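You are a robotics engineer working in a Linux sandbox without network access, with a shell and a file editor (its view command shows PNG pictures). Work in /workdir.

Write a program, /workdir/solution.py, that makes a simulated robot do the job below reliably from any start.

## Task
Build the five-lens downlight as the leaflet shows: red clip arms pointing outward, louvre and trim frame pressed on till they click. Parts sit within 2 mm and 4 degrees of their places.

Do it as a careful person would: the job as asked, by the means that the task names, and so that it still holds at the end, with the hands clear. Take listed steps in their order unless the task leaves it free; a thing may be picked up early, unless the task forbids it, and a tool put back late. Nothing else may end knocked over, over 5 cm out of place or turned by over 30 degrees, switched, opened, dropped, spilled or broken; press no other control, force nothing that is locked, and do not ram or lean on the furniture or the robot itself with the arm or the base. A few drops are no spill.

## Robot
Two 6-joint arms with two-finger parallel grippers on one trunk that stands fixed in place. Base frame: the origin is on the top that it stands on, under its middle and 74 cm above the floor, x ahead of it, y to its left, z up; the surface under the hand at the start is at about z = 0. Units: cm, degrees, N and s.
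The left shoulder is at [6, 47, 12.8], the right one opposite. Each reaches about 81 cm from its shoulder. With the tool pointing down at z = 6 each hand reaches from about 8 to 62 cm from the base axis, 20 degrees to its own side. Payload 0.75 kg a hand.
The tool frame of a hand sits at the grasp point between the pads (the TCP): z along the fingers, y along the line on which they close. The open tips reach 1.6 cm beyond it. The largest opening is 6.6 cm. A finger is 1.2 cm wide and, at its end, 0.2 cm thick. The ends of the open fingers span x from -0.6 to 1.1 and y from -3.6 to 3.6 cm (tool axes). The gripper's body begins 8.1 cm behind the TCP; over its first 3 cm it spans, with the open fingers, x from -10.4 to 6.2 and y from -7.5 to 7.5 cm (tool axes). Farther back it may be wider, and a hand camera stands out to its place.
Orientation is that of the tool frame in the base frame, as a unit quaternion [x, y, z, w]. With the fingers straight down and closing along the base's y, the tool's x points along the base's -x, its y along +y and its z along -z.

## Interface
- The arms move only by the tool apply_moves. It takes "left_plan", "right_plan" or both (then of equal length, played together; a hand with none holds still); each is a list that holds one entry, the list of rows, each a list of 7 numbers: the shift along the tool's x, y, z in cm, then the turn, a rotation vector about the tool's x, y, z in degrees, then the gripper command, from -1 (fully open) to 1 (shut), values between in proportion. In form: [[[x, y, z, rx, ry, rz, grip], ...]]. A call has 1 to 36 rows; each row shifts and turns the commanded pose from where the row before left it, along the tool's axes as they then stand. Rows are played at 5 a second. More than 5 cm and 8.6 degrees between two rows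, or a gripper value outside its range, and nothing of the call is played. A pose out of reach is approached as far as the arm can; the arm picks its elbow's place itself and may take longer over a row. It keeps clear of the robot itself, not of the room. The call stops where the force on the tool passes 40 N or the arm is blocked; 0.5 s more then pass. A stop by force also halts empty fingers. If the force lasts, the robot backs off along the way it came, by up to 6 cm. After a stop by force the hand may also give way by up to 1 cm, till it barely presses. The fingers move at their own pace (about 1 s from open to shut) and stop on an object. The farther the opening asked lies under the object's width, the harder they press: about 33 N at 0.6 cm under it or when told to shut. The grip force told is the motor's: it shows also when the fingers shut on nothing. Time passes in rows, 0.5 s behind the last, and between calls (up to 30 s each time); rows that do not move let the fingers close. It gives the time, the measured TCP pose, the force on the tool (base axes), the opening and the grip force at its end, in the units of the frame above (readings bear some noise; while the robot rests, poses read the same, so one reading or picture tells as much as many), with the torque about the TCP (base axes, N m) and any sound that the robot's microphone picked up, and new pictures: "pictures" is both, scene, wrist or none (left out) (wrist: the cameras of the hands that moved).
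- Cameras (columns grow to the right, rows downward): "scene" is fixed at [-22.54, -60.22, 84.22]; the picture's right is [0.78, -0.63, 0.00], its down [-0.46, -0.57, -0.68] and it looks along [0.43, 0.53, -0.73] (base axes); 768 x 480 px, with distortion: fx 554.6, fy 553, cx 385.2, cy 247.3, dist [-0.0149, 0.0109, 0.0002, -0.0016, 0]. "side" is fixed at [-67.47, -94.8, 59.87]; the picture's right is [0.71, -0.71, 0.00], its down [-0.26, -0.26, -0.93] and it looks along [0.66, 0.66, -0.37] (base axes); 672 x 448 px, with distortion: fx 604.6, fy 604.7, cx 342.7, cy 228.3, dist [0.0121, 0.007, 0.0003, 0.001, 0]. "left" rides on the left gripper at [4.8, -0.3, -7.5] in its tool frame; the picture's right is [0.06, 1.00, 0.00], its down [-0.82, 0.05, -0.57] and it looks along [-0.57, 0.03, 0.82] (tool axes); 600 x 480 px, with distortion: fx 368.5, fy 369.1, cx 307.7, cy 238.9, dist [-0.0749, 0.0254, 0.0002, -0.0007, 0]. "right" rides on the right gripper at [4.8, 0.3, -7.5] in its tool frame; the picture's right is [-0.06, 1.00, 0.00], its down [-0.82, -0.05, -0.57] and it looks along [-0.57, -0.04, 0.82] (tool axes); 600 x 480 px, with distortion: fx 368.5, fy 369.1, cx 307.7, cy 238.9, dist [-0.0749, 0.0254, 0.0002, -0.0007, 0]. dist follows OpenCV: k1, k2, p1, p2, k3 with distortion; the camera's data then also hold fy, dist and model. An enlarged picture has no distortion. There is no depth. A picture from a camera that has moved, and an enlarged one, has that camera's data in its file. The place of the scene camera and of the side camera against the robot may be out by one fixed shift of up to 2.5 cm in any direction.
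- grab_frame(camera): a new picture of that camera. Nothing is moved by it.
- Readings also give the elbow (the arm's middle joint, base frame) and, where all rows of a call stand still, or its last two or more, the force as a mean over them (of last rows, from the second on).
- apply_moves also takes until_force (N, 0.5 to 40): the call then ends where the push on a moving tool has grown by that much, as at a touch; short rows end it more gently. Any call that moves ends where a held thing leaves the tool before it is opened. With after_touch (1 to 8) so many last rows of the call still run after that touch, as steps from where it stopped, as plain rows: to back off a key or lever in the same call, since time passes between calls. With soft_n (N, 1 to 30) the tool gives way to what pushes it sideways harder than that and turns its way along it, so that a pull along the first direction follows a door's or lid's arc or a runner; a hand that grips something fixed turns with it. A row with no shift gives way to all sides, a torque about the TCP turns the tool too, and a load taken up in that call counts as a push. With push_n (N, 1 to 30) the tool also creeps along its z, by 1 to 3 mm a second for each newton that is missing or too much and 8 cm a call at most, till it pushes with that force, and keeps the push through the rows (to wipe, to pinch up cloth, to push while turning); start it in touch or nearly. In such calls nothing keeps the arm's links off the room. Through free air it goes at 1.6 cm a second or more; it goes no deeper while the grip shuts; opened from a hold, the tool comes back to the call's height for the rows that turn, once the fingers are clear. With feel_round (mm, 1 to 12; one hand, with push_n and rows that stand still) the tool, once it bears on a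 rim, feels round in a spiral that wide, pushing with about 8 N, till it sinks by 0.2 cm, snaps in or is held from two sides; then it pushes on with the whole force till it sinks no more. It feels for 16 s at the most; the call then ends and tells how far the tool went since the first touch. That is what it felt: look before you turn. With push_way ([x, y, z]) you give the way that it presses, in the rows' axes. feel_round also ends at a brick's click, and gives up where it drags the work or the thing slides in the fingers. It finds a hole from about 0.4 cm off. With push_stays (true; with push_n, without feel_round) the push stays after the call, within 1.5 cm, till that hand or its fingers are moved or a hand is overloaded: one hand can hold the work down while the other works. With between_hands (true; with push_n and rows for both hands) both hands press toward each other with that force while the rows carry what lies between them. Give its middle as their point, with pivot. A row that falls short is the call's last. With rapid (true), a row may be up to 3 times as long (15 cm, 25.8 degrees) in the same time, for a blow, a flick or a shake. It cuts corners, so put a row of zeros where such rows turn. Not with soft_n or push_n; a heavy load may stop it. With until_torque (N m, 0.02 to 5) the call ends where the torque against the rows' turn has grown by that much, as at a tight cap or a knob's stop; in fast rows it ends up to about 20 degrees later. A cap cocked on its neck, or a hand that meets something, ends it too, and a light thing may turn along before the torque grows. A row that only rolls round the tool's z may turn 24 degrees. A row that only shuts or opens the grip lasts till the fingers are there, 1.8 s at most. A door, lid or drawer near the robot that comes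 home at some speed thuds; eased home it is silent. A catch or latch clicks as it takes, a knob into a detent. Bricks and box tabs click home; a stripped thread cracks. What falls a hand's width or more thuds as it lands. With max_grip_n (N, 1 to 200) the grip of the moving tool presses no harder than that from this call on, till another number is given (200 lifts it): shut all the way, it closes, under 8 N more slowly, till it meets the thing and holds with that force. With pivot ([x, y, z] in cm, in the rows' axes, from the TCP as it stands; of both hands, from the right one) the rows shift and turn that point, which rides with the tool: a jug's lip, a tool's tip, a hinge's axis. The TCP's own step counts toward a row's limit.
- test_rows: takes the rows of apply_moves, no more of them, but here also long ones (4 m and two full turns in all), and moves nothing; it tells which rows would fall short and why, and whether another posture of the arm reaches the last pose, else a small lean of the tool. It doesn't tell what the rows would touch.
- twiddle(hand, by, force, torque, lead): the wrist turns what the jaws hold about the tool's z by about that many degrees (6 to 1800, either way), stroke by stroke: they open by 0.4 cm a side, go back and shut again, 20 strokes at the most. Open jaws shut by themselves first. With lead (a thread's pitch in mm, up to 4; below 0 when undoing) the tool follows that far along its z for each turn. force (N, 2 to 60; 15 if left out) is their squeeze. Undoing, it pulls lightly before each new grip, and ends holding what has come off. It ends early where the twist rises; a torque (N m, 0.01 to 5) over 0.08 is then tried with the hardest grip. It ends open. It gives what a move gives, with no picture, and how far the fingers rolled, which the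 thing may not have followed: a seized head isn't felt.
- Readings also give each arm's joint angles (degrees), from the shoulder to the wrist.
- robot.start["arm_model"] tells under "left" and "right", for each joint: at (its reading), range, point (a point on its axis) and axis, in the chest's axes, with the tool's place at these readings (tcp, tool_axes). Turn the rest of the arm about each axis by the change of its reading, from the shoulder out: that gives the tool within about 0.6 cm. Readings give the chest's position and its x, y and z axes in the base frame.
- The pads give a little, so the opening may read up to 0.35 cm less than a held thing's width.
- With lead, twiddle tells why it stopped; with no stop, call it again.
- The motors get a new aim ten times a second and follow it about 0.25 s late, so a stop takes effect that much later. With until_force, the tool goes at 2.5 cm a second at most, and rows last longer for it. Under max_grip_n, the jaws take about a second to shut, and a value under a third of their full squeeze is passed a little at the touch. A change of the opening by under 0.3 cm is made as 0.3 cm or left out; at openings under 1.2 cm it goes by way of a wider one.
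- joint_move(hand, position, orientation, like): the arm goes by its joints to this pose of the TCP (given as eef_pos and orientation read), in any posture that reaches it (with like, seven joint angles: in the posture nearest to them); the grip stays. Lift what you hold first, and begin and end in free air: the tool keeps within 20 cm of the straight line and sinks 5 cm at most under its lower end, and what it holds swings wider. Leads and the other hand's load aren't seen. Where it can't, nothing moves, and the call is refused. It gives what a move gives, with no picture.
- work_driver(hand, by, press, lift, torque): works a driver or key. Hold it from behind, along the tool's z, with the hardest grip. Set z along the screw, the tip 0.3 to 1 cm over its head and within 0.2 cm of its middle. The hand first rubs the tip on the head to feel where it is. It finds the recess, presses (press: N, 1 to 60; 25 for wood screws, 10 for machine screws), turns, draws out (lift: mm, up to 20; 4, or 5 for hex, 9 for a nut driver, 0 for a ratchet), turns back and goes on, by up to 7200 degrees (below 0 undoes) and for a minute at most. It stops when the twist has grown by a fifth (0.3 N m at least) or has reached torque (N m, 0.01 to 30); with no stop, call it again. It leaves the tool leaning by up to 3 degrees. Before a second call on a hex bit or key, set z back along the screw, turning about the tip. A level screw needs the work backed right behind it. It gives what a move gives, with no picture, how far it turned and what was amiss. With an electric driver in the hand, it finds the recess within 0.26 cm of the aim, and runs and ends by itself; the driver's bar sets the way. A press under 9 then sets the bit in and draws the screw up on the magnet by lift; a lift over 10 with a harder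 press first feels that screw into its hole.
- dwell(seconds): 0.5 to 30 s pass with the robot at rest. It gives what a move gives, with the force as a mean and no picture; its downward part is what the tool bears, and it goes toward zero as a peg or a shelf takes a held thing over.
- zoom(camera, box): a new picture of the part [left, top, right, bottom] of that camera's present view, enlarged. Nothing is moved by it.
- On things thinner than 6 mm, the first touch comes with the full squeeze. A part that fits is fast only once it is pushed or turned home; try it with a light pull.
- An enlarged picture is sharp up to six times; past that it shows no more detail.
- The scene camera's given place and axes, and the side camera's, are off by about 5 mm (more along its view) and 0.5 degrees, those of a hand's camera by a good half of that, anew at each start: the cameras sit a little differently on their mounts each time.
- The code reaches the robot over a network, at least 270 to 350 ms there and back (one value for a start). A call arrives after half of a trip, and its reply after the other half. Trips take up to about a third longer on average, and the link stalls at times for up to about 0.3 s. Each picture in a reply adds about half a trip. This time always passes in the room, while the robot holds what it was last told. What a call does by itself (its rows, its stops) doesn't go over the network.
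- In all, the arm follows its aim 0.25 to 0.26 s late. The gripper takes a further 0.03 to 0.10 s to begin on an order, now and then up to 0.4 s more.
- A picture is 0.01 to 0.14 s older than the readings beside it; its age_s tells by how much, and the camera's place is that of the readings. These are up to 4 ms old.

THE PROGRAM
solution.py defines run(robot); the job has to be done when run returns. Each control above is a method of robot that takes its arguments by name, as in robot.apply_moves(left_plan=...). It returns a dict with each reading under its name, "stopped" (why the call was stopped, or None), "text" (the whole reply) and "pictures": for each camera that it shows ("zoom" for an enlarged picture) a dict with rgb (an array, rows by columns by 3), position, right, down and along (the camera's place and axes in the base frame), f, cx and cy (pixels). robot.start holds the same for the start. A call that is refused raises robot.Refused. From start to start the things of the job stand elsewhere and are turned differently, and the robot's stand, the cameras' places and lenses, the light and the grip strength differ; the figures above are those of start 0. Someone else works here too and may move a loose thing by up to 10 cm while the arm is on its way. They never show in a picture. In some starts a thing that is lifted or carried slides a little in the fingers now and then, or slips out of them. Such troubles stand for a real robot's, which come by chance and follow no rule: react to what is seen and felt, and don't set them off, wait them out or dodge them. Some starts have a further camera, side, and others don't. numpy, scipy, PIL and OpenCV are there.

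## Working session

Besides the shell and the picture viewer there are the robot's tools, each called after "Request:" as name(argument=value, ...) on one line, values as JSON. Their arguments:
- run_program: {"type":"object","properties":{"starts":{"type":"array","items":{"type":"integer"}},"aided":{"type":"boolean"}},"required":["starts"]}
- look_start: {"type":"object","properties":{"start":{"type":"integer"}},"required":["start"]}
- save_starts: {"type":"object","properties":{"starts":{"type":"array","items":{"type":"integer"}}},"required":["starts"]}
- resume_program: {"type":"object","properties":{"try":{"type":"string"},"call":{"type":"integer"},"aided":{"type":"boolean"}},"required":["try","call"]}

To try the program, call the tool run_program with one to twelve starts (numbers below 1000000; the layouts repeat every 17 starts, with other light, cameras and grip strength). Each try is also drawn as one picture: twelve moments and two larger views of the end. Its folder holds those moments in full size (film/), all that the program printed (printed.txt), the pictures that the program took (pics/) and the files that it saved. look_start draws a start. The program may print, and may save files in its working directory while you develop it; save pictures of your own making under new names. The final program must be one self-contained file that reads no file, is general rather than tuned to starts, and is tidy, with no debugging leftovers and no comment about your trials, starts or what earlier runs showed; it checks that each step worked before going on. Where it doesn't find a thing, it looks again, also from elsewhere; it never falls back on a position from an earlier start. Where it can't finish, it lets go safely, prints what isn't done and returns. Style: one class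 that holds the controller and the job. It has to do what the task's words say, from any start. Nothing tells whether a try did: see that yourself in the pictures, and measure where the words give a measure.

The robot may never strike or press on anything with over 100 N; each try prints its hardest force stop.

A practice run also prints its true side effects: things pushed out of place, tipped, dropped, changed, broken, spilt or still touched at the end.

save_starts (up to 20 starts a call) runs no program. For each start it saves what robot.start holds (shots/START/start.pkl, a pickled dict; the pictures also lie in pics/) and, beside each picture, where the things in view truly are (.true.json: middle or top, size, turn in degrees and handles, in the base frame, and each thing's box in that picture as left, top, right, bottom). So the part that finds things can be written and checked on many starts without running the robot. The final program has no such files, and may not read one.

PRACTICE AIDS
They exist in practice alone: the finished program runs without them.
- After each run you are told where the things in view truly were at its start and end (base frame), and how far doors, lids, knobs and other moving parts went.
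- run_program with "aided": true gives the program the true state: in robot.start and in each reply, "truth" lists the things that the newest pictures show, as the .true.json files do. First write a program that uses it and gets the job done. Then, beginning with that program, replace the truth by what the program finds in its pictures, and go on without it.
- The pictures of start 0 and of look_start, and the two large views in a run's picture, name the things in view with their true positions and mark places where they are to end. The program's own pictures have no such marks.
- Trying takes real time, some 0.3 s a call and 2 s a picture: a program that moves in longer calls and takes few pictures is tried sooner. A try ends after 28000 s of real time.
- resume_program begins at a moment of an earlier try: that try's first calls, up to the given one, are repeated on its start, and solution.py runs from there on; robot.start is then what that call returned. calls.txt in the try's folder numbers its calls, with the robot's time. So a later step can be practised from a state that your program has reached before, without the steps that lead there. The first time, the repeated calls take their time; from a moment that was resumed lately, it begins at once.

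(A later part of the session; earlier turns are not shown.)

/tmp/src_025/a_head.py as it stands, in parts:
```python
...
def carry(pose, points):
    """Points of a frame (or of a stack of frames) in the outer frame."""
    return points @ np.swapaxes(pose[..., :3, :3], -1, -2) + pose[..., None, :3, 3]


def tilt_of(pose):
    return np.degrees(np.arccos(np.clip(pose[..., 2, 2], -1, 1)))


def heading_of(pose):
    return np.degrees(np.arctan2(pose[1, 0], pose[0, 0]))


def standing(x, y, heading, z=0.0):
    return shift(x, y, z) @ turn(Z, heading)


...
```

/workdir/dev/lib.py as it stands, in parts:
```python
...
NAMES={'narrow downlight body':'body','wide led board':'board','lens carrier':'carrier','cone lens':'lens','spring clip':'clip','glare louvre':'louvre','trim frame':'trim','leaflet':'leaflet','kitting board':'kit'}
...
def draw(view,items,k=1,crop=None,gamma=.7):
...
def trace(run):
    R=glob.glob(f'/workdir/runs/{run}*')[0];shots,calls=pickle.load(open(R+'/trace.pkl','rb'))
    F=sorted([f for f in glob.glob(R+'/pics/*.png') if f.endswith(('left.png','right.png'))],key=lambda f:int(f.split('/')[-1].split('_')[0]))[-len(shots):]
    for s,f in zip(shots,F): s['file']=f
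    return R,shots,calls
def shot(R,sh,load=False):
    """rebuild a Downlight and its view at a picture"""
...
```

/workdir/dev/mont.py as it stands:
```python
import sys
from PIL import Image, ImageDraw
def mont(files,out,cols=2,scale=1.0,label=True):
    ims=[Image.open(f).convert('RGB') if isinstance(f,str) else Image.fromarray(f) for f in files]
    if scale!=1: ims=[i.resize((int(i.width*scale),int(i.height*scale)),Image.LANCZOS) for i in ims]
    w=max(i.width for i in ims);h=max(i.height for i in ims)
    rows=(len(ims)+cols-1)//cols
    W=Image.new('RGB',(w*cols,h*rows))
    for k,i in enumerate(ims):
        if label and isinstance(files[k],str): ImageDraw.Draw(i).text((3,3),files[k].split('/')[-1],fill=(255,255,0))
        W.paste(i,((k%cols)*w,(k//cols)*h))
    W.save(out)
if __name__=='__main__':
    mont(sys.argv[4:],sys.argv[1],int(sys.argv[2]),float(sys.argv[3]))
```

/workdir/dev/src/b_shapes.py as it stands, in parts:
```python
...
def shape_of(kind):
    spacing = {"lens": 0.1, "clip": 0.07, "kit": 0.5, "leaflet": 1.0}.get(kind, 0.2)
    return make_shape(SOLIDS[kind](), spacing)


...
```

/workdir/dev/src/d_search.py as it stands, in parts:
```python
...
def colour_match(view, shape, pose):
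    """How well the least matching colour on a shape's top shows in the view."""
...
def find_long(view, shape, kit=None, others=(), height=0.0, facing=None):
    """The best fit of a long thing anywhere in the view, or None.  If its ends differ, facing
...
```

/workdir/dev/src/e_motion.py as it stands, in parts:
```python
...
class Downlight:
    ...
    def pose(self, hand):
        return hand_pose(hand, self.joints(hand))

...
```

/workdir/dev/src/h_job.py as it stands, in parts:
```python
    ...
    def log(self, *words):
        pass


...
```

View /workdir/v/a.png

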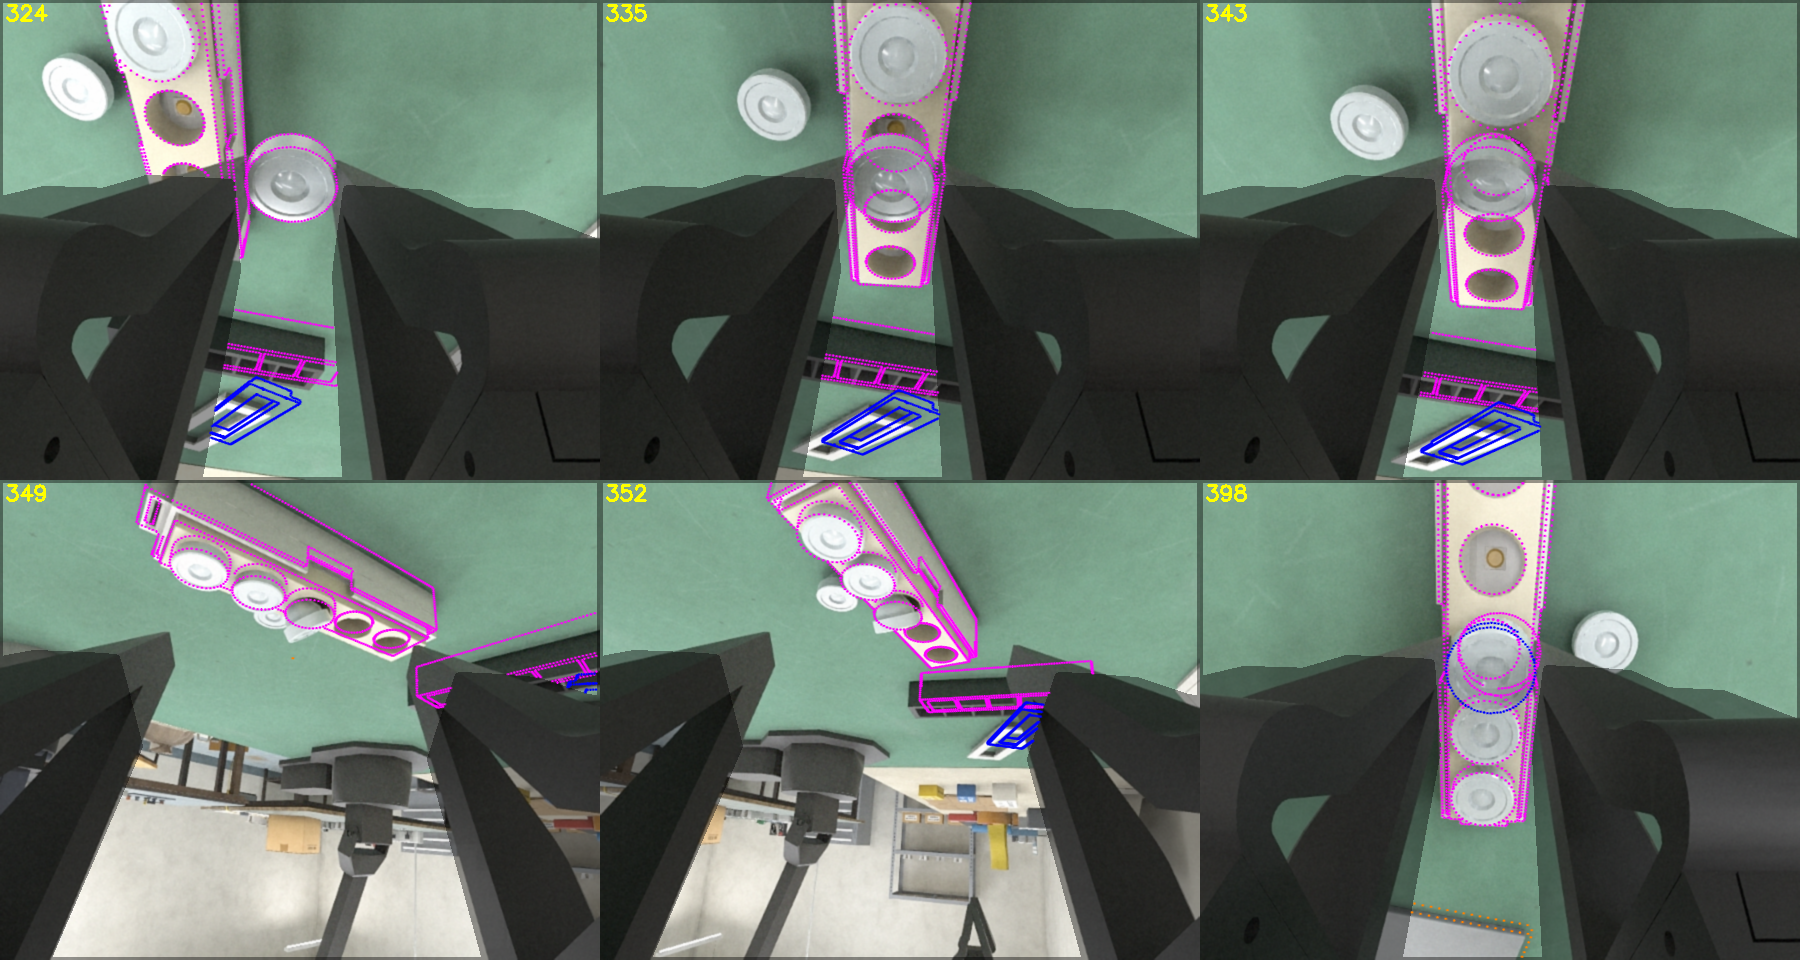

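```bash
cd /workdir && cat > dev/t_place.py <<'E'
exec(open('dev/lib.py').read())
import re
Z0={'lens':3.1,'board':2.0,'carrier':2.7,'louvre':4.1,'trim':5.1,'clip':2.0}
for run in sys.argv[2:]:
    R,S,C=trace(run);L=open(R+'/log.txt').read().split('\n');kind=None;O={n:o for n,k,o,a in C}
    for l in L:
        if '== add' in l: kind=l.split()[-1]
        if kind not in sys.argv[1].split(','): continue
        if ' entry ' in l: n0=int(l.split()[0]);e0=np.array(re.findall(r'-?\d+\.\d*',l.split('entry')[1]),float)
        if ' lowered ' in l:
            n1=int(l.split()[0]);e1=np.array(re.findall(r'-?\d+\.\d*',l.split('lowered')[1]),float)
            def rel(n):
                T=[dict(t,kind=NAMES[t['name']]) for t in O[n].get('truth') or [] if t['name'] in NAMES];b=[t for t in T if t['kind']=='body']
                if not b: return None
                B=standing(*b[0]['centre'][:2],b[0]['yaw']);c=[(carry(inv(B),np.array([t['centre']]))[0],t) for t in T if t['kind']==kind];c=[x for x in c if abs(x[0][1])<1.5 and abs(x[0][0])<11]
                if not c: return None
                p,t=max(c,key=lambda x:x[0][2]);p[2]-=Z0[kind]
                if kind=='lens': p[0]-=2.7*round(p[0]/2.7)
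                if kind=='clip': p[0]=abs(p[0])-9.45
                return np.r_[p,t['tilt']]
            tr=[rel(n) for n in range(n0,n1+1)];tr=[t for t in tr if t is not None]
            if not tr: continue
            sh=[s for s in S if s['n']==n1][0];ih=[t for t in sh['things'] if t['held']][0]['in_hand']
            print(run[-2:],n1,sh['hand'][0],'entry',tr[0],'zerr %.2f'%(tr[0][2]+e0[2]),'max xy %.2f'%max(norm(t[:2]) for t in tr),'end',tr[-1],'bel',e1[:3],'n',n1-n0,'ih %.2f'%inv(ih)[2,3])
E
python3 dev/t_place.py lens 026_start18 026_start26 026_start27 026_start29 026_start30 025_start21;  python3 - <<'E'
exec(open('dev/lib.py').read())
R,S,C=trace('026_start31');d,v,p=shot(R,S[-1])
for t in d.things: print(t.kind,t.pose[:3,3],heading_of(t.pose),tilt_of(t.pose))
E
```

```text
18 242 l entry [-0.06 -0.07  1.7   1.  ] zerr 0.17 max xy 0.37 end [-0.3  -0.22  0.6   2.  ] bel [0.21 0.18 0.33] n 3 ih 0.65
18 287 l entry [-0.28 -0.03  1.9   2.  ] zerr 0.34 max xy 0.42 end [-0.4 -0.1  0.8  2. ] bel [0.14 0.12 0.42] n 4 ih 0.56
18 343 l entry [-0.19  0.04  1.9   3.  ] zerr 0.44 max xy 0.61 end [-0.43 -0.1   0.8  13.  ] bel [-0.02  0.15  0.33] n 8 ih 0.89
18 398 l entry [ 0.15 -0.24  2.3   2.  ] zerr 0.44 max xy 0.45 end [ 0.25 -0.26  2.2  15.  ] bel [-0.03 -0.12  1.69] n 5 ih 1.03
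18 447 l entry [ 0.61 -0.04  2.   17.  ] zerr 0.58 max xy 0.61 end [ 0.49 -0.11  2.   17.  ] bel [-0.07 -0.08  1.45] n 5 ih 0.97
18 480 l entry [ 0.27 -0.16  2.2  17.  ] zerr 0.56 max xy 0.50 end [ 0.49 -0.11  2.   18.  ] bel [ 0.41 -0.03  1.73] n 5 ih 1.01
26 355 l entry [-0.1  -0.08  1.7   4.  ] zerr 0.18 max xy 0.40 end [ 0.09 -0.29  0.5   3.  ] bel [-0.2   0.24  0.36] n 4 ih 0.65
26 414 l entry [-0.2  -0.03  2.    4.  ] zerr 0.51 max xy 0.35 end [-0.11 -0.24  0.7   4.  ] bel [-0.1   0.26  0.39] n 5 ih 0.76
26 463 l entry [-0.01 -0.1   1.7   2.  ] zerr 0.17 max xy 0.40 end [-0.02 -0.4   0.7   2.  ] bel [-0.07  0.35  0.49] n 4 ih 0.66
26 505 l entry [-0.21 -0.05  1.8   2.  ] zerr 0.23 max xy 0.31 end [-0.21 -0.15  0.6   1.  ] bel [-0.02  0.07  0.36] n 4 ih 0.77
26 580 l entry [-0.2   0.09  2.    2.  ] zerr 0.41 max xy 0.44 end [-0.32 -0.3   0.8   1.  ] bel [0.1  0.33 0.36] n 5 ih 0.84
27 262 r entry [0.17 0.15 1.8  2.  ] zerr 0.22 max xy 0.36 end [0.26 0.1  0.5  2.  ] bel [0.16 0.09 0.34] n 5 ih 0.77
27 326 l entry [-0.12 -0.07  1.9   2.  ] zerr 0.43 max xy 0.35 end [-0.17 -0.15  0.8   2.  ] bel [0.17 0.11 0.4 ] n 5 ih 0.81
27 374 l entry [ 0.01 -0.02  1.6   2.  ] zerr 0.03 max xy 0.43 end [ 0.16 -0.34  0.5   3.  ] bel [-0.11  0.27  0.38] n 4 ih 0.63
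27 420 l entry [-0.03  0.14  1.8   2.  ] zerr 0.21 max xy 0.28 end [-0.27 -0.07  0.8   2.  ] bel [ 0.18 -0.02  0.54] n 3 ih 0.51
27 472 l entry [-0.06 -0.07  1.8   3.  ] zerr 0.28 max xy 0.30 end [ 0.03 -0.12  0.5   3.  ] bel [-0.13  0.13  0.15] n 3 ih 1.01
29 334 r entry [-0.1  0.   1.6  1. ] zerr 0.06 max xy 0.42 end [-0.3  0.3  0.5  1. ] bel [ 0.13 -0.12  0.32] n 5 ih 0.66
29 427 l entry [-0.2 -0.1  1.9  1. ] zerr 0.20 max xy 0.28 end [0.2 0.2 0.6 1. ] bel [-0.32 -0.16  0.34] n 5 ih 0.63
29 488 r entry [0.1 0.1 1.8 1. ] zerr 0.35 max xy 0.32 end [-0.1  0.3  0.8  1. ] bel [-0.23  0.21  0.39] n 3 ih 0.70
29 625 r entry [ 0.3 -0.1  2.1  3. ] zerr 0.26 max xy 0.32 end [-0.1  0.2  0.7  2. ] bel [-0.21  0.16  0.4 ] n 5 ih 0.56
29 685 l entry [0. 0. 2. 0.] zerr 0.46 max xy 0.30 end [0.  0.3 0.6 1. ] bel [-0.19 -0.31  0.07] n 5 ih 0.88
30 237 l entry [ 0.28 -0.03  1.9   3.  ] zerr 0.37 max xy 0.56 end [0.23 0.17 0.4  3.  ] bel [0.09 0.16 0.1 ] n 5 ih 1.01
30 296 l entry [0.26 0.12 1.8  2.  ] zerr 0.33 max xy 0.60 end [0.23 0.22 0.5  2.  ] bel [0.07 0.19 0.21] n 5 ih 0.96
30 347 l entry [-0.02  0.1   1.8   2.  ] zerr 0.34 max xy 0.45 end [0.19 0.05 0.4  2.  ] bel [-0.2  -0.12  0.22] n 4 ih 1.01
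30 397 l entry [ 0.13 -0.02  1.8   2.  ] zerr 0.35 max xy 0.33 end [0.15 0.29 0.7  2.  ] bel [-0.07 -0.29  0.31] n 4 ih 0.88
30 449 l entry [0.45 0.   1.8  2.  ] zerr 0.26 max xy 0.64 end [0.33 0.08 0.6  2.  ] bel [0.13 0.03 0.45] n 5 ih 0.84
21 230 l entry [ 0.1 -0.1  1.6  1. ] zerr 0.04 max xy 0.30 end [0.2 0.1 0.3 1. ] bel [0.04 0.05 0.13] n 5 ih 0.89
21 276 l entry [-0.1  0.   1.8  2. ] zerr 0.23 max xy 0.14 end [0.1 0.  0.8 3. ] bel [-0.13 -0.05  0.57] n 4 ih 0.41
21 326 l entry [-0.1  0.   1.7  2. ] zerr 0.20 max xy 0.20 end [0.1 0.  0.6 3. ] bel [-0.22 -0.04  0.45] n 4 ih 0.47
21 421 l entry [0.  0.  1.8 1. ] zerr 0.27 max xy 0.32 end [0.3 0.1 0.5 1. ] bel [-0.22 -0.11  0.32] n 5 ih 0.80
21 457 l entry [0.2 0.  1.8 1. ] zerr 0.38 max xy 0.45 end [0.4 0.2 0.8 0. ] bel [-0.24 -0.18  0.41] n 3 ih 0.97
leaflet [46.05  2.83  0.  ] 4.040146451575689 0.0
body [ -2.73 -13.29 -10.25] 16.88616331095684 10.539078191911614
louvre [ 20.98 -12.72  -0.13] 151.37784958451138 0.5707378636089773
trim [49.02 -7.08  1.1 ] 94.54263828153844 2.6961888956203874
kit [26.48 23.71  0.4 ] -88.82219963103093 2.7111526898557496
carrier [  2.77 -15.62  -0.19] 19.97684989214894 1.544472519781172
lens [ 7.84 19.52 -0.01] -0.04521481702801102 0.4557400185583947
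clip [29.97  7.41  1.45] -5.066095550930775 31.453774786265466
clip [ 2.3  19.04  1.51] -81.30744265206059 32.3050552068412
lens [26.03  4.98  0.41] 159.9109904115814 55.423173730916716
lens [42.68 29.64 -0.01] 0.0055327763392293864 0.8415897874381422
lens [39.68 39.83 -0.24] 0.03588012378176375 0.352424665889181
board [26.54 23.68  1.9 ] 91.15935565219868 1.222893735034008
lens [18.57 34.01  0.43] 139.8665166478598 55.685696972366934
```

```bash
cd /workdir && python3 dev/t_place.py board,carrier,clip,louvre,trim 026_start26 026_start27 026_start29 026_start30 | cut -c1-150;  python3 - <<'E'
exec(open('dev/lib.py').read())
R,S,C=trace('026_start31');ims=[]
for sh in S[2:]:
    d,v,p=shot(R,sh);it=[]
    for k in ('body','carrier','louvre','trim'):
        f=find_long(v,shape_of(k))
        if f: print(sh['n'],k,'%.2f %.2f'%(f.support,f.share),f.pose[:3,3],'%.1f'%tilt_of(f.pose),'%.2f'%colour_match(v,shape_of(k),f.pose));it.append((shape_of(k),f.pose))
    ims.append(draw(v,it))
mont(ims,'v/a.png',4,.75)
E
```

```text
26 158 l entry [0.  0.  1.6 0. ] zerr -0.08 max xy 0.22 end [ 0.1 -0.1  0.4  0. ] bel [-0.07  0.07  0.43] n 8 ih -0.49
26 311 l entry [ 0.1 -0.   1.3  1. ] zerr -0.08 max xy 0.22 end [ 0.1  -0.01 -0.1   0.  ] bel [0.   0.11 0.06] n 9 ih 0.14
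26 679 l entry [0.16 0.1  2.   0.  ] zerr 0.05 max xy 0.28 end [-0.03 -0.11  0.1   2.  ] bel [0.   0.11 0.49] n 11 ih -0.60
26 725 l entry [-0.02  0.14  1.9   3.  ] zerr 0.05 max xy 0.24 end [0.08 0.04 0.2  1.  ] bel [ 0.03 -0.08  0.59] n 10 ih -0.60
26 806 l entry [ 0.09 -0.11  1.2   2.  ] zerr -0.21 max xy 0.22 end [0.  0.  0.2 2. ] bel [-0.07  0.06  0.34] n 9 ih 0.46
26 911 l entry [ 0.09 -0.11  1.5   1.  ] zerr 0.00 max xy 0.22 end [ 0.1  -0.01  0.1   0.  ] bel [-0.04  0.04  0.21] n 9 ih 0.07
27 155 l entry [ 0.09 -0.05  1.5   1.  ] zerr -0.06 max xy 0.14 end [-0.05 -0.09  0.7   1.  ] bel [0.06 0.11 0.79] n 7 ih -0.76
27 207 r entry [ 0.03 -0.14  1.6   2.  ] zerr 0.21 max xy 0.14 end [ 0.   0.  -0.1  0. ] bel [-0.23 -0.12 -0.29] n 5 ih -0.06
27 547 l entry [0.07 0.05 1.6  5.  ] zerr -0.04 max xy 0.19 end [-0.15  0.03  0.4   4.  ] bel [-0.08  0.18  0.48] n 8 ih -0.83
27 659 r entry [0.04 0.09 1.8  1.  ] zerr -0.06 max xy 0.15 end [-0.1  -0.11  0.2   1.  ] bel [0.15 0.05 0.26] n 9 ih -0.61
27 707 r entry [0.  0.  1.3 1. ] zerr -0.20 max xy 0.20 end [-0.08  0.05  0.1   0.  ] bel [0.01 0.02 0.29] n 8 ih 1.05
27 772 r entry [-0.14 -0.03  1.4   0.  ] zerr 0.02 max xy 0.14 end [-0.14 -0.03  0.1   0.  ] bel [-0.02  0.01  0.15] n 9 ih 0.20
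29 193 l entry [0.  0.1 1.5 0. ] zerr -0.08 max xy 0.22 end [-0.1  0.   0.5  2. ] bel [0.13 0.07 0.54] n 8 ih -0.51
29 258 r entry [ 0.  -0.1  1.5  1. ] zerr 0.03 max xy 0.14 end [ 0.   0.1 -0.1  1. ] bel [ 0.06 -0.04 -0.03] n 11 ih 0.16
29 745 r entry [0.05 0.1  1.8  2.  ] zerr -0.08 max xy 0.21 end [-0.05  0.1   0.2   1.  ] bel [ 0.04 -0.01  0.47] n 11 ih -0.48
29 806 l entry [0.35 0.1  1.6  2.  ] zerr 0.02 max xy 0.36 end [-0.05  0.    0.2   2.  ] bel [ 0.14 -0.02  0.38] n 11 ih -0.43
29 856 r entry [ 0.1 -0.1  1.2  2. ] zerr -0.19 max xy 0.14 end [ 0.  -0.1  0.2  2. ] bel [0.01 0.1  0.32] n 8 ih 0.91
29 919 r entry [0.  0.  1.5 1. ] zerr 0.02 max xy 0.14 end [0.  0.  0.1 0. ] bel [ 0.15 -0.08  0.16] n 9 ih 0.09
30 123 l entry [0.1  0.02 1.5  1.  ] zerr -0.07 max xy 0.14 end [ 0.02 -0.1   0.4   1.  ] bel [-0.03  0.02  0.49] n 7 ih -0.52
30 184 r entry [ 0.22 -0.05  1.4   1.  ] zerr 0.04 max xy 0.22 end [-0.   0.  -0.1  0. ] bel [ 0.08 -0.03 -0.05] n 12 ih 0.22
30 536 l entry [ 0.03 -0.01  1.8   4.  ] zerr -0.02 max xy 0.17 end [-0.06 -0.03  0.3   4.  ] bel [0.02 0.08 0.44] n 9 ih -0.82
30 621 r entry [-0.11 -0.16  1.9   3.  ] zerr -0.07 max xy 0.20 end [-0.06  0.03  0.2   3.  ] bel [ 0.06 -0.02  0.42] n 10 ih -0.59
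30 672 r entry [-0.   0.   1.3  1. ] zerr -0.11 max xy 0.22 end [0.  0.  0.2 1. ] bel [0.1  0.02 0.33] n 8 ih 1.01
30 732 r entry [0.  0.  1.4 0. ] zerr -0.04 max xy 0.14 end [0.  0.  0.1 0. ] bel [ 0.01 -0.    0.15] n 9 ih 0.10
11 body 0.79 1.00 [ 27.07 -29.61   0.39] 2.7 0.83
11 louvre 0.77 0.87 [ 22.82 -12.85  -0.3 ] 2.3 0.86
11 trim 0.94 1.00 [ 36.47 -29.46   0.29] 3.7 0.90
14 body 0.78 0.92 [ 25.   -29.51  -0.24] 1.2 0.83
14 carrier 0.73 0.53 [  0.76 -15.69   0.22] 2.2 0.84
14 louvre 0.77 1.00 [ 20.57 -12.87  -0.51] 1.1 0.85
14 trim 0.83 0.87 [ 34.4  -29.29  -0.46] 1.4 0.89
17 body 0.73 0.85 [ -2.41 -13.45 -10.43] 10.5 0.49
17 carrier 0.82 0.88 [  0.74 -14.92  -0.76] 1.9 0.89
17 louvre 0.74 0.64 [ 20.85 -12.66  -0.37] 0.6 0.74
20 carrier 0.76 0.52 [  0.84 -14.38  -0.37] 1.5 0.88
20 louvre 0.73 1.00 [ 21.05 -12.29  -0.13] 1.0 0.73
31 carrier 0.94 0.96 [  2.78 -16.12   0.24] 1.6 0.34
31 trim 0.62 0.49 [49.09 -7.93  1.65] 2.9 0.92
34 louvre 0.87 0.79 [ 22.61 -12.85   0.32] 1.1 0.89
```

View /workdir/v/a.png

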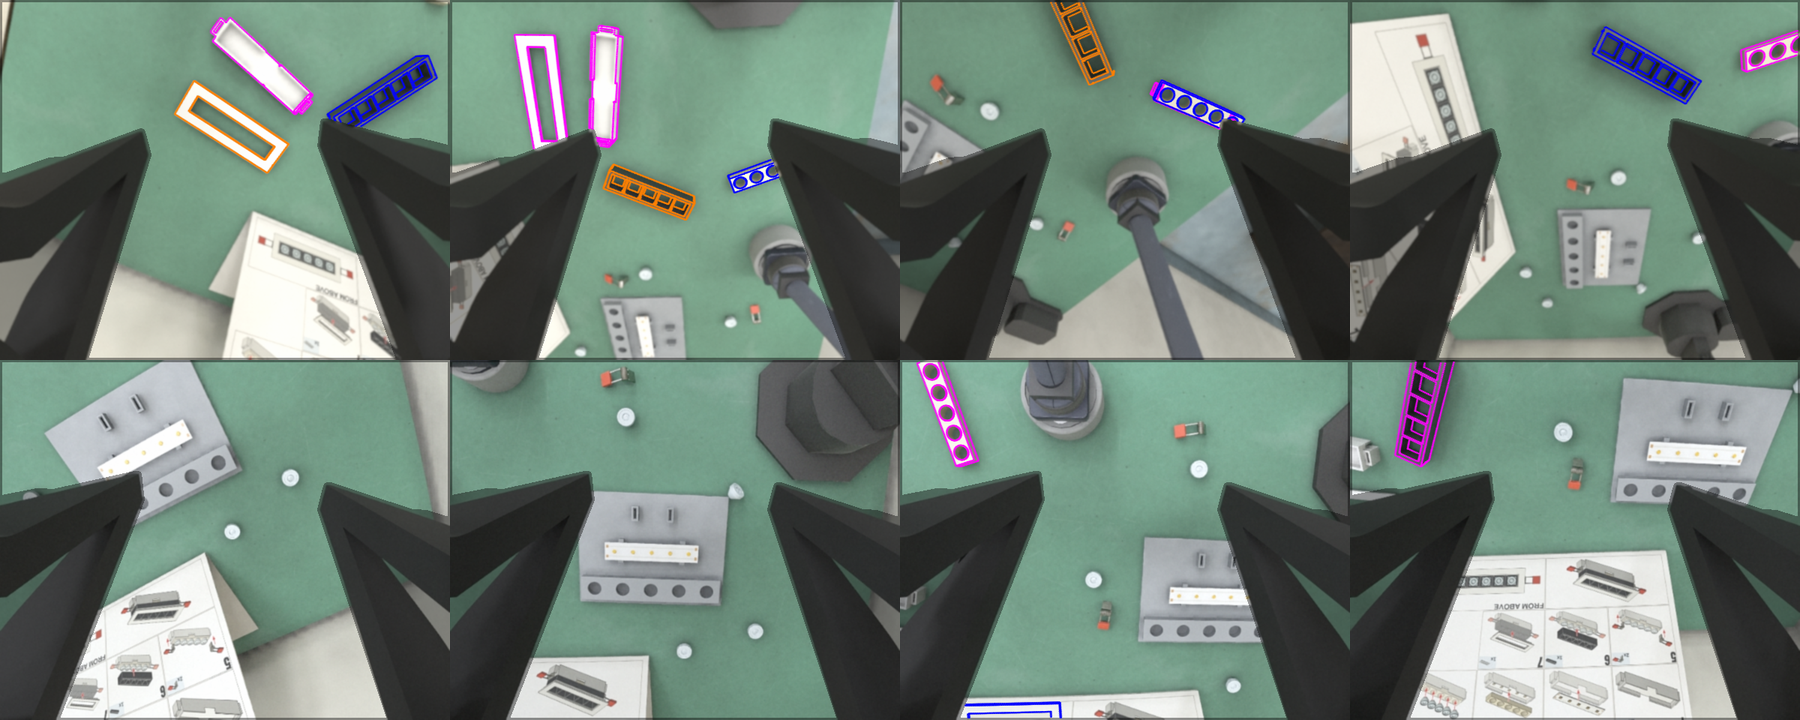

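```bash
cd /workdir && wc -l dev/src/*.py && cat dev/src/a_head.py dev/src/b_shapes.py
```

```text
  171 dev/src/a_head.py
  250 dev/src/b_shapes.py
  185 dev/src/c_vision.py
  175 dev/src/d_search.py
  273 dev/src/e_motion.py
  266 dev/src/f_sight.py
  142 dev/src/g_plan.py
  452 dev/src/h_job.py
 1914 total
"""Assemble the five-lens downlight with two arms and their hand cameras.

Lengths are in cm, angles in degrees, and poses are 4 x 4 matrices in the base
frame.  A hand's pose is that of its pinch frame: the origin lies between the
very ends of the fingers, z points up to the wrist and x towards the camera.
A part's frame has x along its length and z up, as it stands in the product.
"""
import re
from contextlib import suppress
from dataclasses import dataclass
from functools import lru_cache
from itertools import product
from types import SimpleNamespace

import cv2
import numpy as np
from numpy.linalg import inv, norm
from scipy.spatial import ConvexHull
from scipy.spatial.transform import Rotation

X, Y, Z = 0, 1, 2
HANDS = ("left", "right")


# ---------------------------------------------------------------- rigid motions

def shift(x=0.0, y=0.0, z=0.0):
    pose = np.eye(4)
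    pose[:3, 3] = x, y, z
    return pose


def turn(axis, degrees):
    """A turn about X, Y or Z, or a stack of them for an array of angles."""
    angle = np.radians(degrees)
    pose = np.tile(np.eye(4), np.shape(angle) + (1, 1))
    i, j = (axis + 1) % 3, (axis + 2) % 3
    pose[..., i, i] = pose[..., j, j] = np.cos(angle)
    pose[..., j, i] = np.sin(angle)
    pose[..., i, j] = -np.sin(angle)
    return pose


def moved(pose, step):
    """The pose after a shift and a turn about its origin, both in base axes."""
    result = shift(*(pose[:3, 3] + step[:3]))
    result[:3, :3] = Rotation.from_rotvec(step[3:], degrees=True).as_matrix() @ pose[:3, :3]
    return result


def between(start, end):
    """The step for which moved(start, step) is end."""
    rotation = Rotation.from_matrix(end[:3, :3] @ start[:3, :3].T)
    return np.r_[end[:3, 3] - start[:3, 3], rotation.as_rotvec(degrees=True)]


def seen_from(frame, pose):
    """The step from frame to pose, in the frame's own axes."""
    return between(np.eye(4), inv(frame) @ pose)


def carry(pose, points):
    """Points of a frame (or of a stack of frames) in the outer frame."""
    return points @ np.swapaxes(pose[..., :3, :3], -1, -2) + pose[..., None, :3, 3]


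def tilt_of(pose):
    return np.degrees(np.arccos(np.clip(pose[..., 2, 2], -1, 1)))


def heading_of(pose):
    return np.degrees(np.arctan2(pose[1, 0], pose[0, 0]))


def standing(x, y, heading, z=0.0):
    return shift(x, y, z) @ turn(Z, heading)


# ------------------------------------------------------------------------- arms

SHOULDER = {"left": (6.0, 47.0, 12.8), "right": (6.0, -47.0, 12.8)}
ELBOW = (6.0, 0.0, 30.0)
FOREARM = 30.0
TOOL_TO_PINCH = shift(0.365, 0, 1.65) @ turn(X, 180)
WRIST_TO_PINCH = shift(19.97) @ turn(Y, 90) @ TOOL_TO_PINCH
# Turned further inwards than this, the waist brings the arm against its own foot.
JOINT_LOW = {"left": [-75, -60, -68, -150, 12, -171], "right": [-48, -60, -68, -150, 12, -171]}
JOINT_HIGH = {"left": [48, 68, 84, 150, 123, 171], "right": [75, 68, 84, 150, 123, 171]}
DEAD_BAND = np.array([0.33, 0.7, 0.5, 0.1, 0.1, 0.3])  # lost to friction, each way
STIFFNESS = np.array([43.0, 265.0, 227.0, 10.0, 37.0, 10.0])  # N m per radian
FULL_GAP = 6.6

# Balls (x, y, z, radius) that cover the links, each in its link's frame.
UPPER_ARM_BALLS = np.array([[0, 0, z, 4.5] for z in (10, 16, 22)]
                           + [[x, y, 30, 3.2] for x in (0.5, 6) for y in (-2.5, 2.5)])
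FOREARM_BALLS = np.array([[x, 0, 0, 4.0] for x in (5, 10, 15, 20, 25, 30)])
GRIPPER_BALLS = np.array(
    [[-0.4, y, 12.0, 2.7] for y in (-5, -2, 2, 5)]
    + [[x, y, 12.2, 2.7] for x in (-4.5, -8.2) for y in (-1.5, 1.5)]
    + [[4.0, 0, 11.0, 2.2], [-0.4, 0, 16.5, 3.5], [-5.0, 0, 16.0, 3.0]])


def link_poses(hand, joints):
    """Poses of upper arm, forearm and hand for one posture or a stack of them."""
    q = np.moveaxis(joints, -1, 0)
    upper = shift(*SHOULDER[hand]) @ turn(Z, q[0]) @ turn(Y, q[1])
    fore = upper @ shift(*ELBOW) @ turn(Y, q[2])
    wrist = fore @ shift(FOREARM) @ turn(X, q[3]) @ turn(Y, q[4]) @ turn(X, q[5])
    return upper, fore, wrist @ WRIST_TO_PINCH


def hand_pose(hand, joints):
    return link_poses(hand, joints)[2]


def posture(hand, pose):
    """Elbow-up joint angles for hand poses; NaN where they are out of reach."""
    wrist = pose @ inv(WRIST_TO_PINCH)
    x, y, z = np.moveaxis(wrist[..., :3, 3] - SHOULDER[hand], -1, 0)
    out, upper = np.hypot(x, y), norm(ELBOW)
    span = np.hypot(out, z)
    cosine = (upper ** 2 + span ** 2 - FOREARM ** 2) / (2 * upper * span)
    rise = np.arctan2(z, out) + np.arccos(np.where(cosine < 1, cosine, np.nan))
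    waist = np.degrees(np.arctan2(y, x))
    shoulder = np.degrees(np.arctan2(ELBOW[2], ELBOW[0]) - rise)
    dip = -np.degrees(np.arctan2(z - upper * np.sin(rise), out - upper * np.cos(rise)))
    m = turn(Y, -dip) @ turn(Z, -waist) @ wrist
    angles = [np.arctan2(m[..., 1, 0], -m[..., 2, 0]), np.arccos(np.clip(m[..., 0, 0], -1, 1)),
              np.arctan2(m[..., 0, 1], m[..., 0, 2])]
    return np.stack([waist, shoulder, dip - shoulder, *np.degrees(angles)], -1)


def joint_room(hand, joints):
    """Degrees left to the nearest joint limit; negative beyond it or out of reach."""
    room = np.minimum(joints - JOINT_LOW[hand], JOINT_HIGH[hand] - joints).min(-1)
    return np.nan_to_num(room, nan=-1.0)


def jacobian(hand, joints):
    """The hand's step for one degree of each joint."""
    poses = hand_pose(hand, joints + np.vstack([np.zeros(6), np.eye(6) * 1e-3]))
    return np.array([between(poses[0], pose) for pose in poses[1:]]).T * 1e3


def placed_balls(pose, balls):
    centres = carry(pose, balls[:, :3])
    return np.concatenate([centres, np.broadcast_to(balls[:, 3:], centres[..., :1].shape)], -1)


def arm_balls(hand, joints, extra=None):
    """Balls that cover an arm, and extra ones that ride in its hand."""
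    riding = GRIPPER_BALLS if extra is None else np.vstack([GRIPPER_BALLS, extra])
    links = zip(link_poses(hand, joints), (UPPER_ARM_BALLS, FOREARM_BALLS, riding))
    return np.concatenate([placed_balls(pose, balls) for pose, balls in links], -2)


def finger_corners(gap, side, low, high):
    """Corners of a stretch of a finger, which widens towards the wrist."""
    return np.array([[x, side * (gap / 2 + y), z] for z in (low, high)
                     for x in (-0.505 - 0.164 * z, 0.505 + 0.229 * z)
                     for y in (0, 0.15 + 0.327 * z)])


def finger_balls(gap):
    """Small balls that line both fingers."""
    balls = []
    for side, z in product((1, -1), (0.1, 0.5, 1.0, 1.7, 2.6, 4.0, 6.0, 8.0)):
        radius = min(0.08 + 0.165 * z, 1.0)
        for x in np.linspace(radius - 0.505 - 0.164 * z, 0.505 + 0.229 * z - radius, 3):
            balls.append([x, side * (gap / 2 + radius), z, radius])
    return np.array(balls)


# ----------------------------------------------------------------------- shapes

WHITE, BLACK, BEIGE, YELLOW, RED, STEEL, SHADE, GREY, GREEN, DARK, GLASS = range(11)
PALETTE = np.array([[235, 232, 225], [84, 82, 82], [225, 205, 155], [240, 180, 40], [225, 65, 45],
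                    [92, 88, 80], [95, 95, 85], [140, 138, 140], [74, 110, 87], [30, 30, 30],
                    [170, 172, 172]], float)
PITCH = 2.7
STATIONS = PITCH * np.arange(-2, 3)
SIDES = (1, -1)


def box(x0, x1, y0, y1, z0, z1):
    return np.array(list(product((x0, x1), (y0, y1), (z0, z1))), float)


def cone(bottom_radius, top_radius, z0, z1, x=0.0, facets=20):
    angle = np.arange(facets) * 2 * np.pi / facets
    circle = np.c_[np.cos(angle), np.sin(angle), 0 * angle] * 2 / (1 + np.cos(np.pi / facets))
    return np.vstack([circle * bottom_radius + [x, 0, z0], circle * top_radius + [x, 0, z1]])


def walls(outer, inner, z0, z1):
    """Four boxes that frame an opening; outer and inner are half length and half width."""
    (x, y), (a, b) = outer, inner
    return ([box(-x, x, s * b, s * y, z0, z1) for s in SIDES]
            + [box(s * a, s * x, -b, b, z0, z1) for s in SIDES])


def painted(colour, solids):
    return [(corners, colour) for corners in solids]


def body_solids():
    solids = [box(-7.2, 7.2, -1.7, 1.7, 0, 1.77)]
    for end in SIDES:
        solids.append(box(end * 7.02, end * 7.2, -1.7, 1.7, 1.77, 2.8))
        solids += [box(end * 1.3, end * 7.02, s * 1.52, s * 1.7, 1.77, 2.8) for s in SIDES]
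        solids += [wall + [end * 7.65, 0, 0] for wall in walls((0.45, 1.03), (0.16, 0.74), 0, 2.06)]
    return painted(WHITE, solids)


def board_solids():
    diodes = [cone(0.28, 0.28, 0.16, 0.29, x, 10) for x in STATIONS]
    return painted(WHITE, [box(-6.8, 6.8, -1.3, 1.3, 0, 0.16)]) + painted(YELLOW, diodes)


def carrier_solids():
    holes = [cone(0.975, 0.975, 1.29, 1.303, x) for x in STATIONS]
    return painted(BEIGE, [box(-6.85, 6.85, -1.35, 1.35, 0, 1.3)]) + painted(SHADE, holes)


def lens_solids():
    return painted(GLASS, [cone(1.19, 1.18, 0.98, 1.6), cone(0.47, 0.95, 0, 0.98)])


def clip_solids():
    arm = shift(z=0.38) @ turn(Y, -5)
    sleeve = np.vstack([box(1.91, 3.51, -0.85, 0.85, -0.09, 0.09),
                        box(1.99, 3.43, -0.77, 0.77, -0.18, 0.18)])
    wires = [carry(arm, box(0.2, 1.91, s * 0.57, s * 0.72, -0.075, 0.075)) for s in SIDES]
    coil = carry(turn(X, 90), cone(0.48, 0.48, -0.8, 0.8, facets=14))
    blade = box(-0.38, -0.18, -0.7, 0.7, -1.82, -0.38)
    return painted(RED, [carry(arm, sleeve)]) + painted(STEEL, [coil, blade] + wires)


def louvre_solids():
    def ribs(opening, z):
        """The sides and cross pieces between the five funnels, cut at a height."""
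        ends = np.r_[-7.2, (STATIONS[:, None] + [-opening, opening]).ravel(), 7.2].reshape(-1, 2)
        return ([box(-7.2, 7.2, s * opening, s * 1.7, z, z) for s in SIDES]
                + [box(*span, -opening, opening, z, z) for span in ends])

    funnels = [np.vstack(cuts) for cuts in zip(ribs(0.895, 1.2), ribs(1.245, 2.6))]
    return painted(BLACK, walls((7.2, 1.7), (6.9, 1.4), 0, 1.2) + funnels)


def trim_solids():
    return painted(WHITE, walls((8.15, 2.7), (6.65, 1.25), 0.92, 1.2)
                   + walls((7.45, 1.95), (7.25, 1.75), 0, 0.92))


def kit_solids():
    solids = [box(-11, 11, -8.5, 8.5, 0, 0.6), box(-10.3, 10.3, 4.0, 7.65, 0.6, 1.7)]
    solids += [box(s * 1.9, s * 2.8, -6.6, -4.5, 0.6, 1.9) for s in SIDES]
    solids += [box(s * 4.1, s * 4.9, -1.9, 1.9, 0.6, 1.5) for s in SIDES]
    holes = [cone(1.0, 1.0, 1.69, 1.703, x, 14) + [0, 5.83, 0] for x in 4.22 * np.arange(-2, 3)]
    return painted(GREY, solids) + painted(SHADE, holes)


def leaflet_solids():
    return painted(WHITE, [carry(turn(Y, 27.2), box(0, 0.1, -21, 21, 0, 29.7))])


SOLIDS = {"body": body_solids, "board": board_solids, "carrier": carrier_solids,
          "lens": lens_solids, "clip": clip_solids, "louvre": louvre_solids,
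          "trim": trim_solids, "kit": kit_solids, "leaflet": leaflet_solids}


def make_shape(solids, spacing=0.2):
    """Faces of convex solids for ray casting, and points along their edges."""
    planes, colours, owners, marks = [], [], [], []
    for number, (corners, colour) in enumerate(solids):
        hull = ConvexHull(corners)
        _, first, face = np.unique(hull.equations.round(5) + 0.0, axis=0,
                                   return_index=True, return_inverse=True)
        planes.append(hull.equations[first])
        colours += [colour] * len(first)
        owners += [number] * len(first)
        for i, k in product(range(len(hull.simplices)), range(3)):
            j = hull.neighbors[i, k]
            if j > i and face[i] != face[j]:
                a, b = corners[np.delete(hull.simplices[i], k)]
                count = max(1, round(norm(b - a) / spacing))
                sides = np.r_[(b - a) / norm(b - a), hull.equations[i, :3], hull.equations[j, :3]]
                marks += [np.r_[a + (b - a) * (n + 0.5) / count, sides] for n in range(count)]
    marks, owners = np.array(marks), np.array(owners)
    corners = np.vstack([corners for corners, _ in solids])
    return SimpleNamespace(
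        solids=solids, planes=np.vstack(planes).astype(np.float32), colours=np.array(colours),
        owners=owners, starts=np.flatnonzero(np.diff(owners, prepend=-1)), corners=corners,
        points=marks[:, :3], tangents=marks[:, 3:6], normals=(marks[:, 6:9], marks[:, 9:]),
        low=corners.min(0), high=corners.max(0))


@lru_cache
def shape_of(kind):
    spacing = {"lens": 0.1, "clip": 0.07, "kit": 0.5, "leaflet": 1.0}.get(kind, 0.2)
    return make_shape(SOLIDS[kind](), spacing)


def assembled(parts):
    """The shape of the body with parts in their seats."""
    added = [(carry(part.seat, corners), colour) for part in parts for corners, colour in shape_of(part.kind).solids]
    return make_shape(shape_of("body").solids + added, 0.15)


def finger_shape(gap, spacing):
    return make_shape(painted(DARK, [finger_corners(gap, side, 0, 4) for side in SIDES]), spacing)


def cast(shape, pose, origin, rays):
    """Where rays first meet a shape, in ray lengths, and the faces that they meet."""
    origin = carry(inv(pose), origin[None])[0].astype(np.float32)
    slope = (rays @ pose[:3, :3]).astype(np.float32) @ shape.planes[:, :3].T
    slope[np.abs(slope) < 1e-7] = 1e-7
    reach = -(shape.planes[:, :3] @ origin + shape.planes[:, 3]) / slope
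    entries = np.where(slope < 0, reach, -np.inf)
    entry = np.maximum.reduceat(entries, shape.starts, 1)
    leave = np.minimum.reduceat(np.where(slope > 0, reach, np.inf), shape.starts, 1)
    entry[(entry >= leave) | (entry <= 0)] = np.inf
    nearest = entry.argmin(1)
    return entry.min(1), np.where(shape.owners == nearest[:, None], entries, -np.inf).argmax(1)


# The seats of the parts in the body's frame, in the leaflet's order.
SEATS = {"board": [shift(z=1.8)], "carrier": [shift(z=1.98)],
         "lens": [shift(x, 0, 2.32) for x in STATIONS],
         "clip": [turn(Z, angle) @ shift(7.95, 0, 2.6) for angle in (0, 180)],
         "louvre": [shift(z=2.8)], "trim": [shift(z=4.48)]}
ENTRY = {"board": 1.08, "carrier": 0.92, "lens": 1.03, "clip": 1.32, "louvre": 0.95, "trim": 0.92}
CARRIER_TOP = 3.28
SMALL = ("lens", "clip")
PRESSED = {"louvre": 2.75, "trim": 3.0}  # the opening at which the fingertips bear on the rim
WIDTH = {"body": 3.4, "board": 2.6, "carrier": 2.7, "lens": 2.4, "clip": 1.6, "louvre": 3.4, "trim": 5.4}
# The point of a part that the pads close on (x, z), and how far the fingertips reach past it.
PINCH = {"body": (0, 1.15, 0.6), "board": (0, 0.08, 0.58), "carrier": (0, 0.78, 0.5),
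         "lens": (0, 1.31, 0.52), "clip": (0.12, 0, 0.45), "louvre": (0, 1.6, 0.7), "trim": (0, 1.06, 0.8)}
# How the hand may lean along a part for the fingers to stay clear as it is fitted.
LEAN = {"body": (-60, 60), "board": (-15, 15), "carrier": (-15, 15), "lens": (-30, 30),
        "clip": (-5, 25), "louvre": (-10, 10), "trim": (-10, 10)}


def resting(kind, attitude):
    """A part's pose when it lies on level ground in that attitude."""
    return shift(z=-carry(attitude, shape_of(kind).corners)[:, 2].min()) @ attitude


def on_stands(kind, pose):
    """Whether this is the LED board, lying on the two stands of the kitting board."""
    return kind == "board" and 1.0 < pose[2, 3] < 2.2 and tilt_of(pose) < 5


@lru_cache
def bounds_of(kind):
    """Convex hulls, as planes, that together enclose a thing."""
    shape = shape_of(kind)
    groups = [box(*np.c_[shape.low, shape.high].ravel())]
    if kind == "kit":
        groups = [corners for corners, colour in shape.solids if colour == GREY]
    elif kind == "leaflet":
        groups = [np.vstack([shape.corners, box(19, 19.3, -21, 21, 0, 0.1)])]
    return [np.unique(ConvexHull(corners).equations.round(5), axis=0) for corners in groups]


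@lru_cache
def part_balls(kind):
    """A row of balls that covers a part."""
    shape = shape_of(kind)
    _, y, z = (shape.low + shape.high) / 2
    radius = norm((shape.high - shape.low)[1:]) / 2
    ends = shape.low[0] + radius / 2, shape.high[0] - radius / 2
    return np.array([[x, y, z, radius] for x in np.linspace(*ends, 7)])


def symmetries(kind, seated=False):
    """Turns that leave a part as it is; in its seat, those that leave room for the fingers."""
    if kind == "lens":
        return turn(Z, np.array([0, 20, -20, 180, 200, 160]) if seated else np.arange(0, 360, 15))
    return turn(Z, np.array([0] if kind == "clip" else [0, 180]))


@lru_cache
def grasps(kind):
    """Hand poses in a part's frame, and how awkward each is."""
    x, z, depth = PINCH[kind]
    slides = (0,) if kind in SMALL else (0, 2.5, -2.5, 4.5, -4.5, 5.8, -5.8)
    leans = range(-75, 61, 5) if kind == "clip" else range(-60, 61, 10)
    flips = (0, 180) if kind == "clip" else (0,)
    square = product(slides, leans, flips, (0,), (depth, 0.1) if kind == "board" else (depth,))
    rolled = product(slides[:1] + slides[-2:], range(-60, 61, 20), flips, (-32, -24, -16, 16, 24, 32), (depth,))
    poses, costs = [], []
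    for slide, lean, flip, roll, past in dict.fromkeys([*square, *rolled]):
        poses.append(shift(x + slide, 0, z) @ turn(Y, lean) @ turn(X, roll) @ turn(Z, flip) @ shift(z=-past))
        costs.append(abs(slide) / 2 + abs(lean) / (4 if kind in PRESSED else 10) + flip / 90
                     + abs(roll) + 20 * (depth - past))
    return np.array(poses), np.array(costs)


def squared(kind, in_hand):
    """A part's pose in the hand once the pads have turned it square and centred it."""
    pivot = shift(z=PINCH[kind][2])
    pose = pivot.copy()
    pose[:3, :3] = Rotation.align_vectors([0, np.sign(in_hand[Y, Y]), 0], in_hand[:3, Y])[0].as_matrix()
    pose = pose @ inv(pivot) @ in_hand
    pose[Y, 3] = 0.0
    return pose


def suits(kind, grasp, spare=0.0):
    """Whether a part can be fitted with that grasp; spare widens the limits."""
    x, z, depth = PINCH[kind]
    pinched = (grasp @ shift(z=depth))[..., :3, 3] - [x, 0, z]
    lean = np.degrees(np.arctan2(grasp[..., 0, 2], grasp[..., 2, 2]))
    low, high = LEAN[kind]
    return ((np.abs(pinched[..., 0]) < 0.01 + (0.3 if kind in SMALL else 0.6) * spare)
            & (pinched[..., 2] > -0.01 - 0.45 * spare) & (pinched[..., 2] < depth - 0.05)
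            & (norm(grasp[..., ::2, Y], axis=-1) < 0.01 + 0.12 * spare)
            & (lean > low - 0.1 - 7 * spare) & (lean < high + 0.1 + 7 * spare))
```

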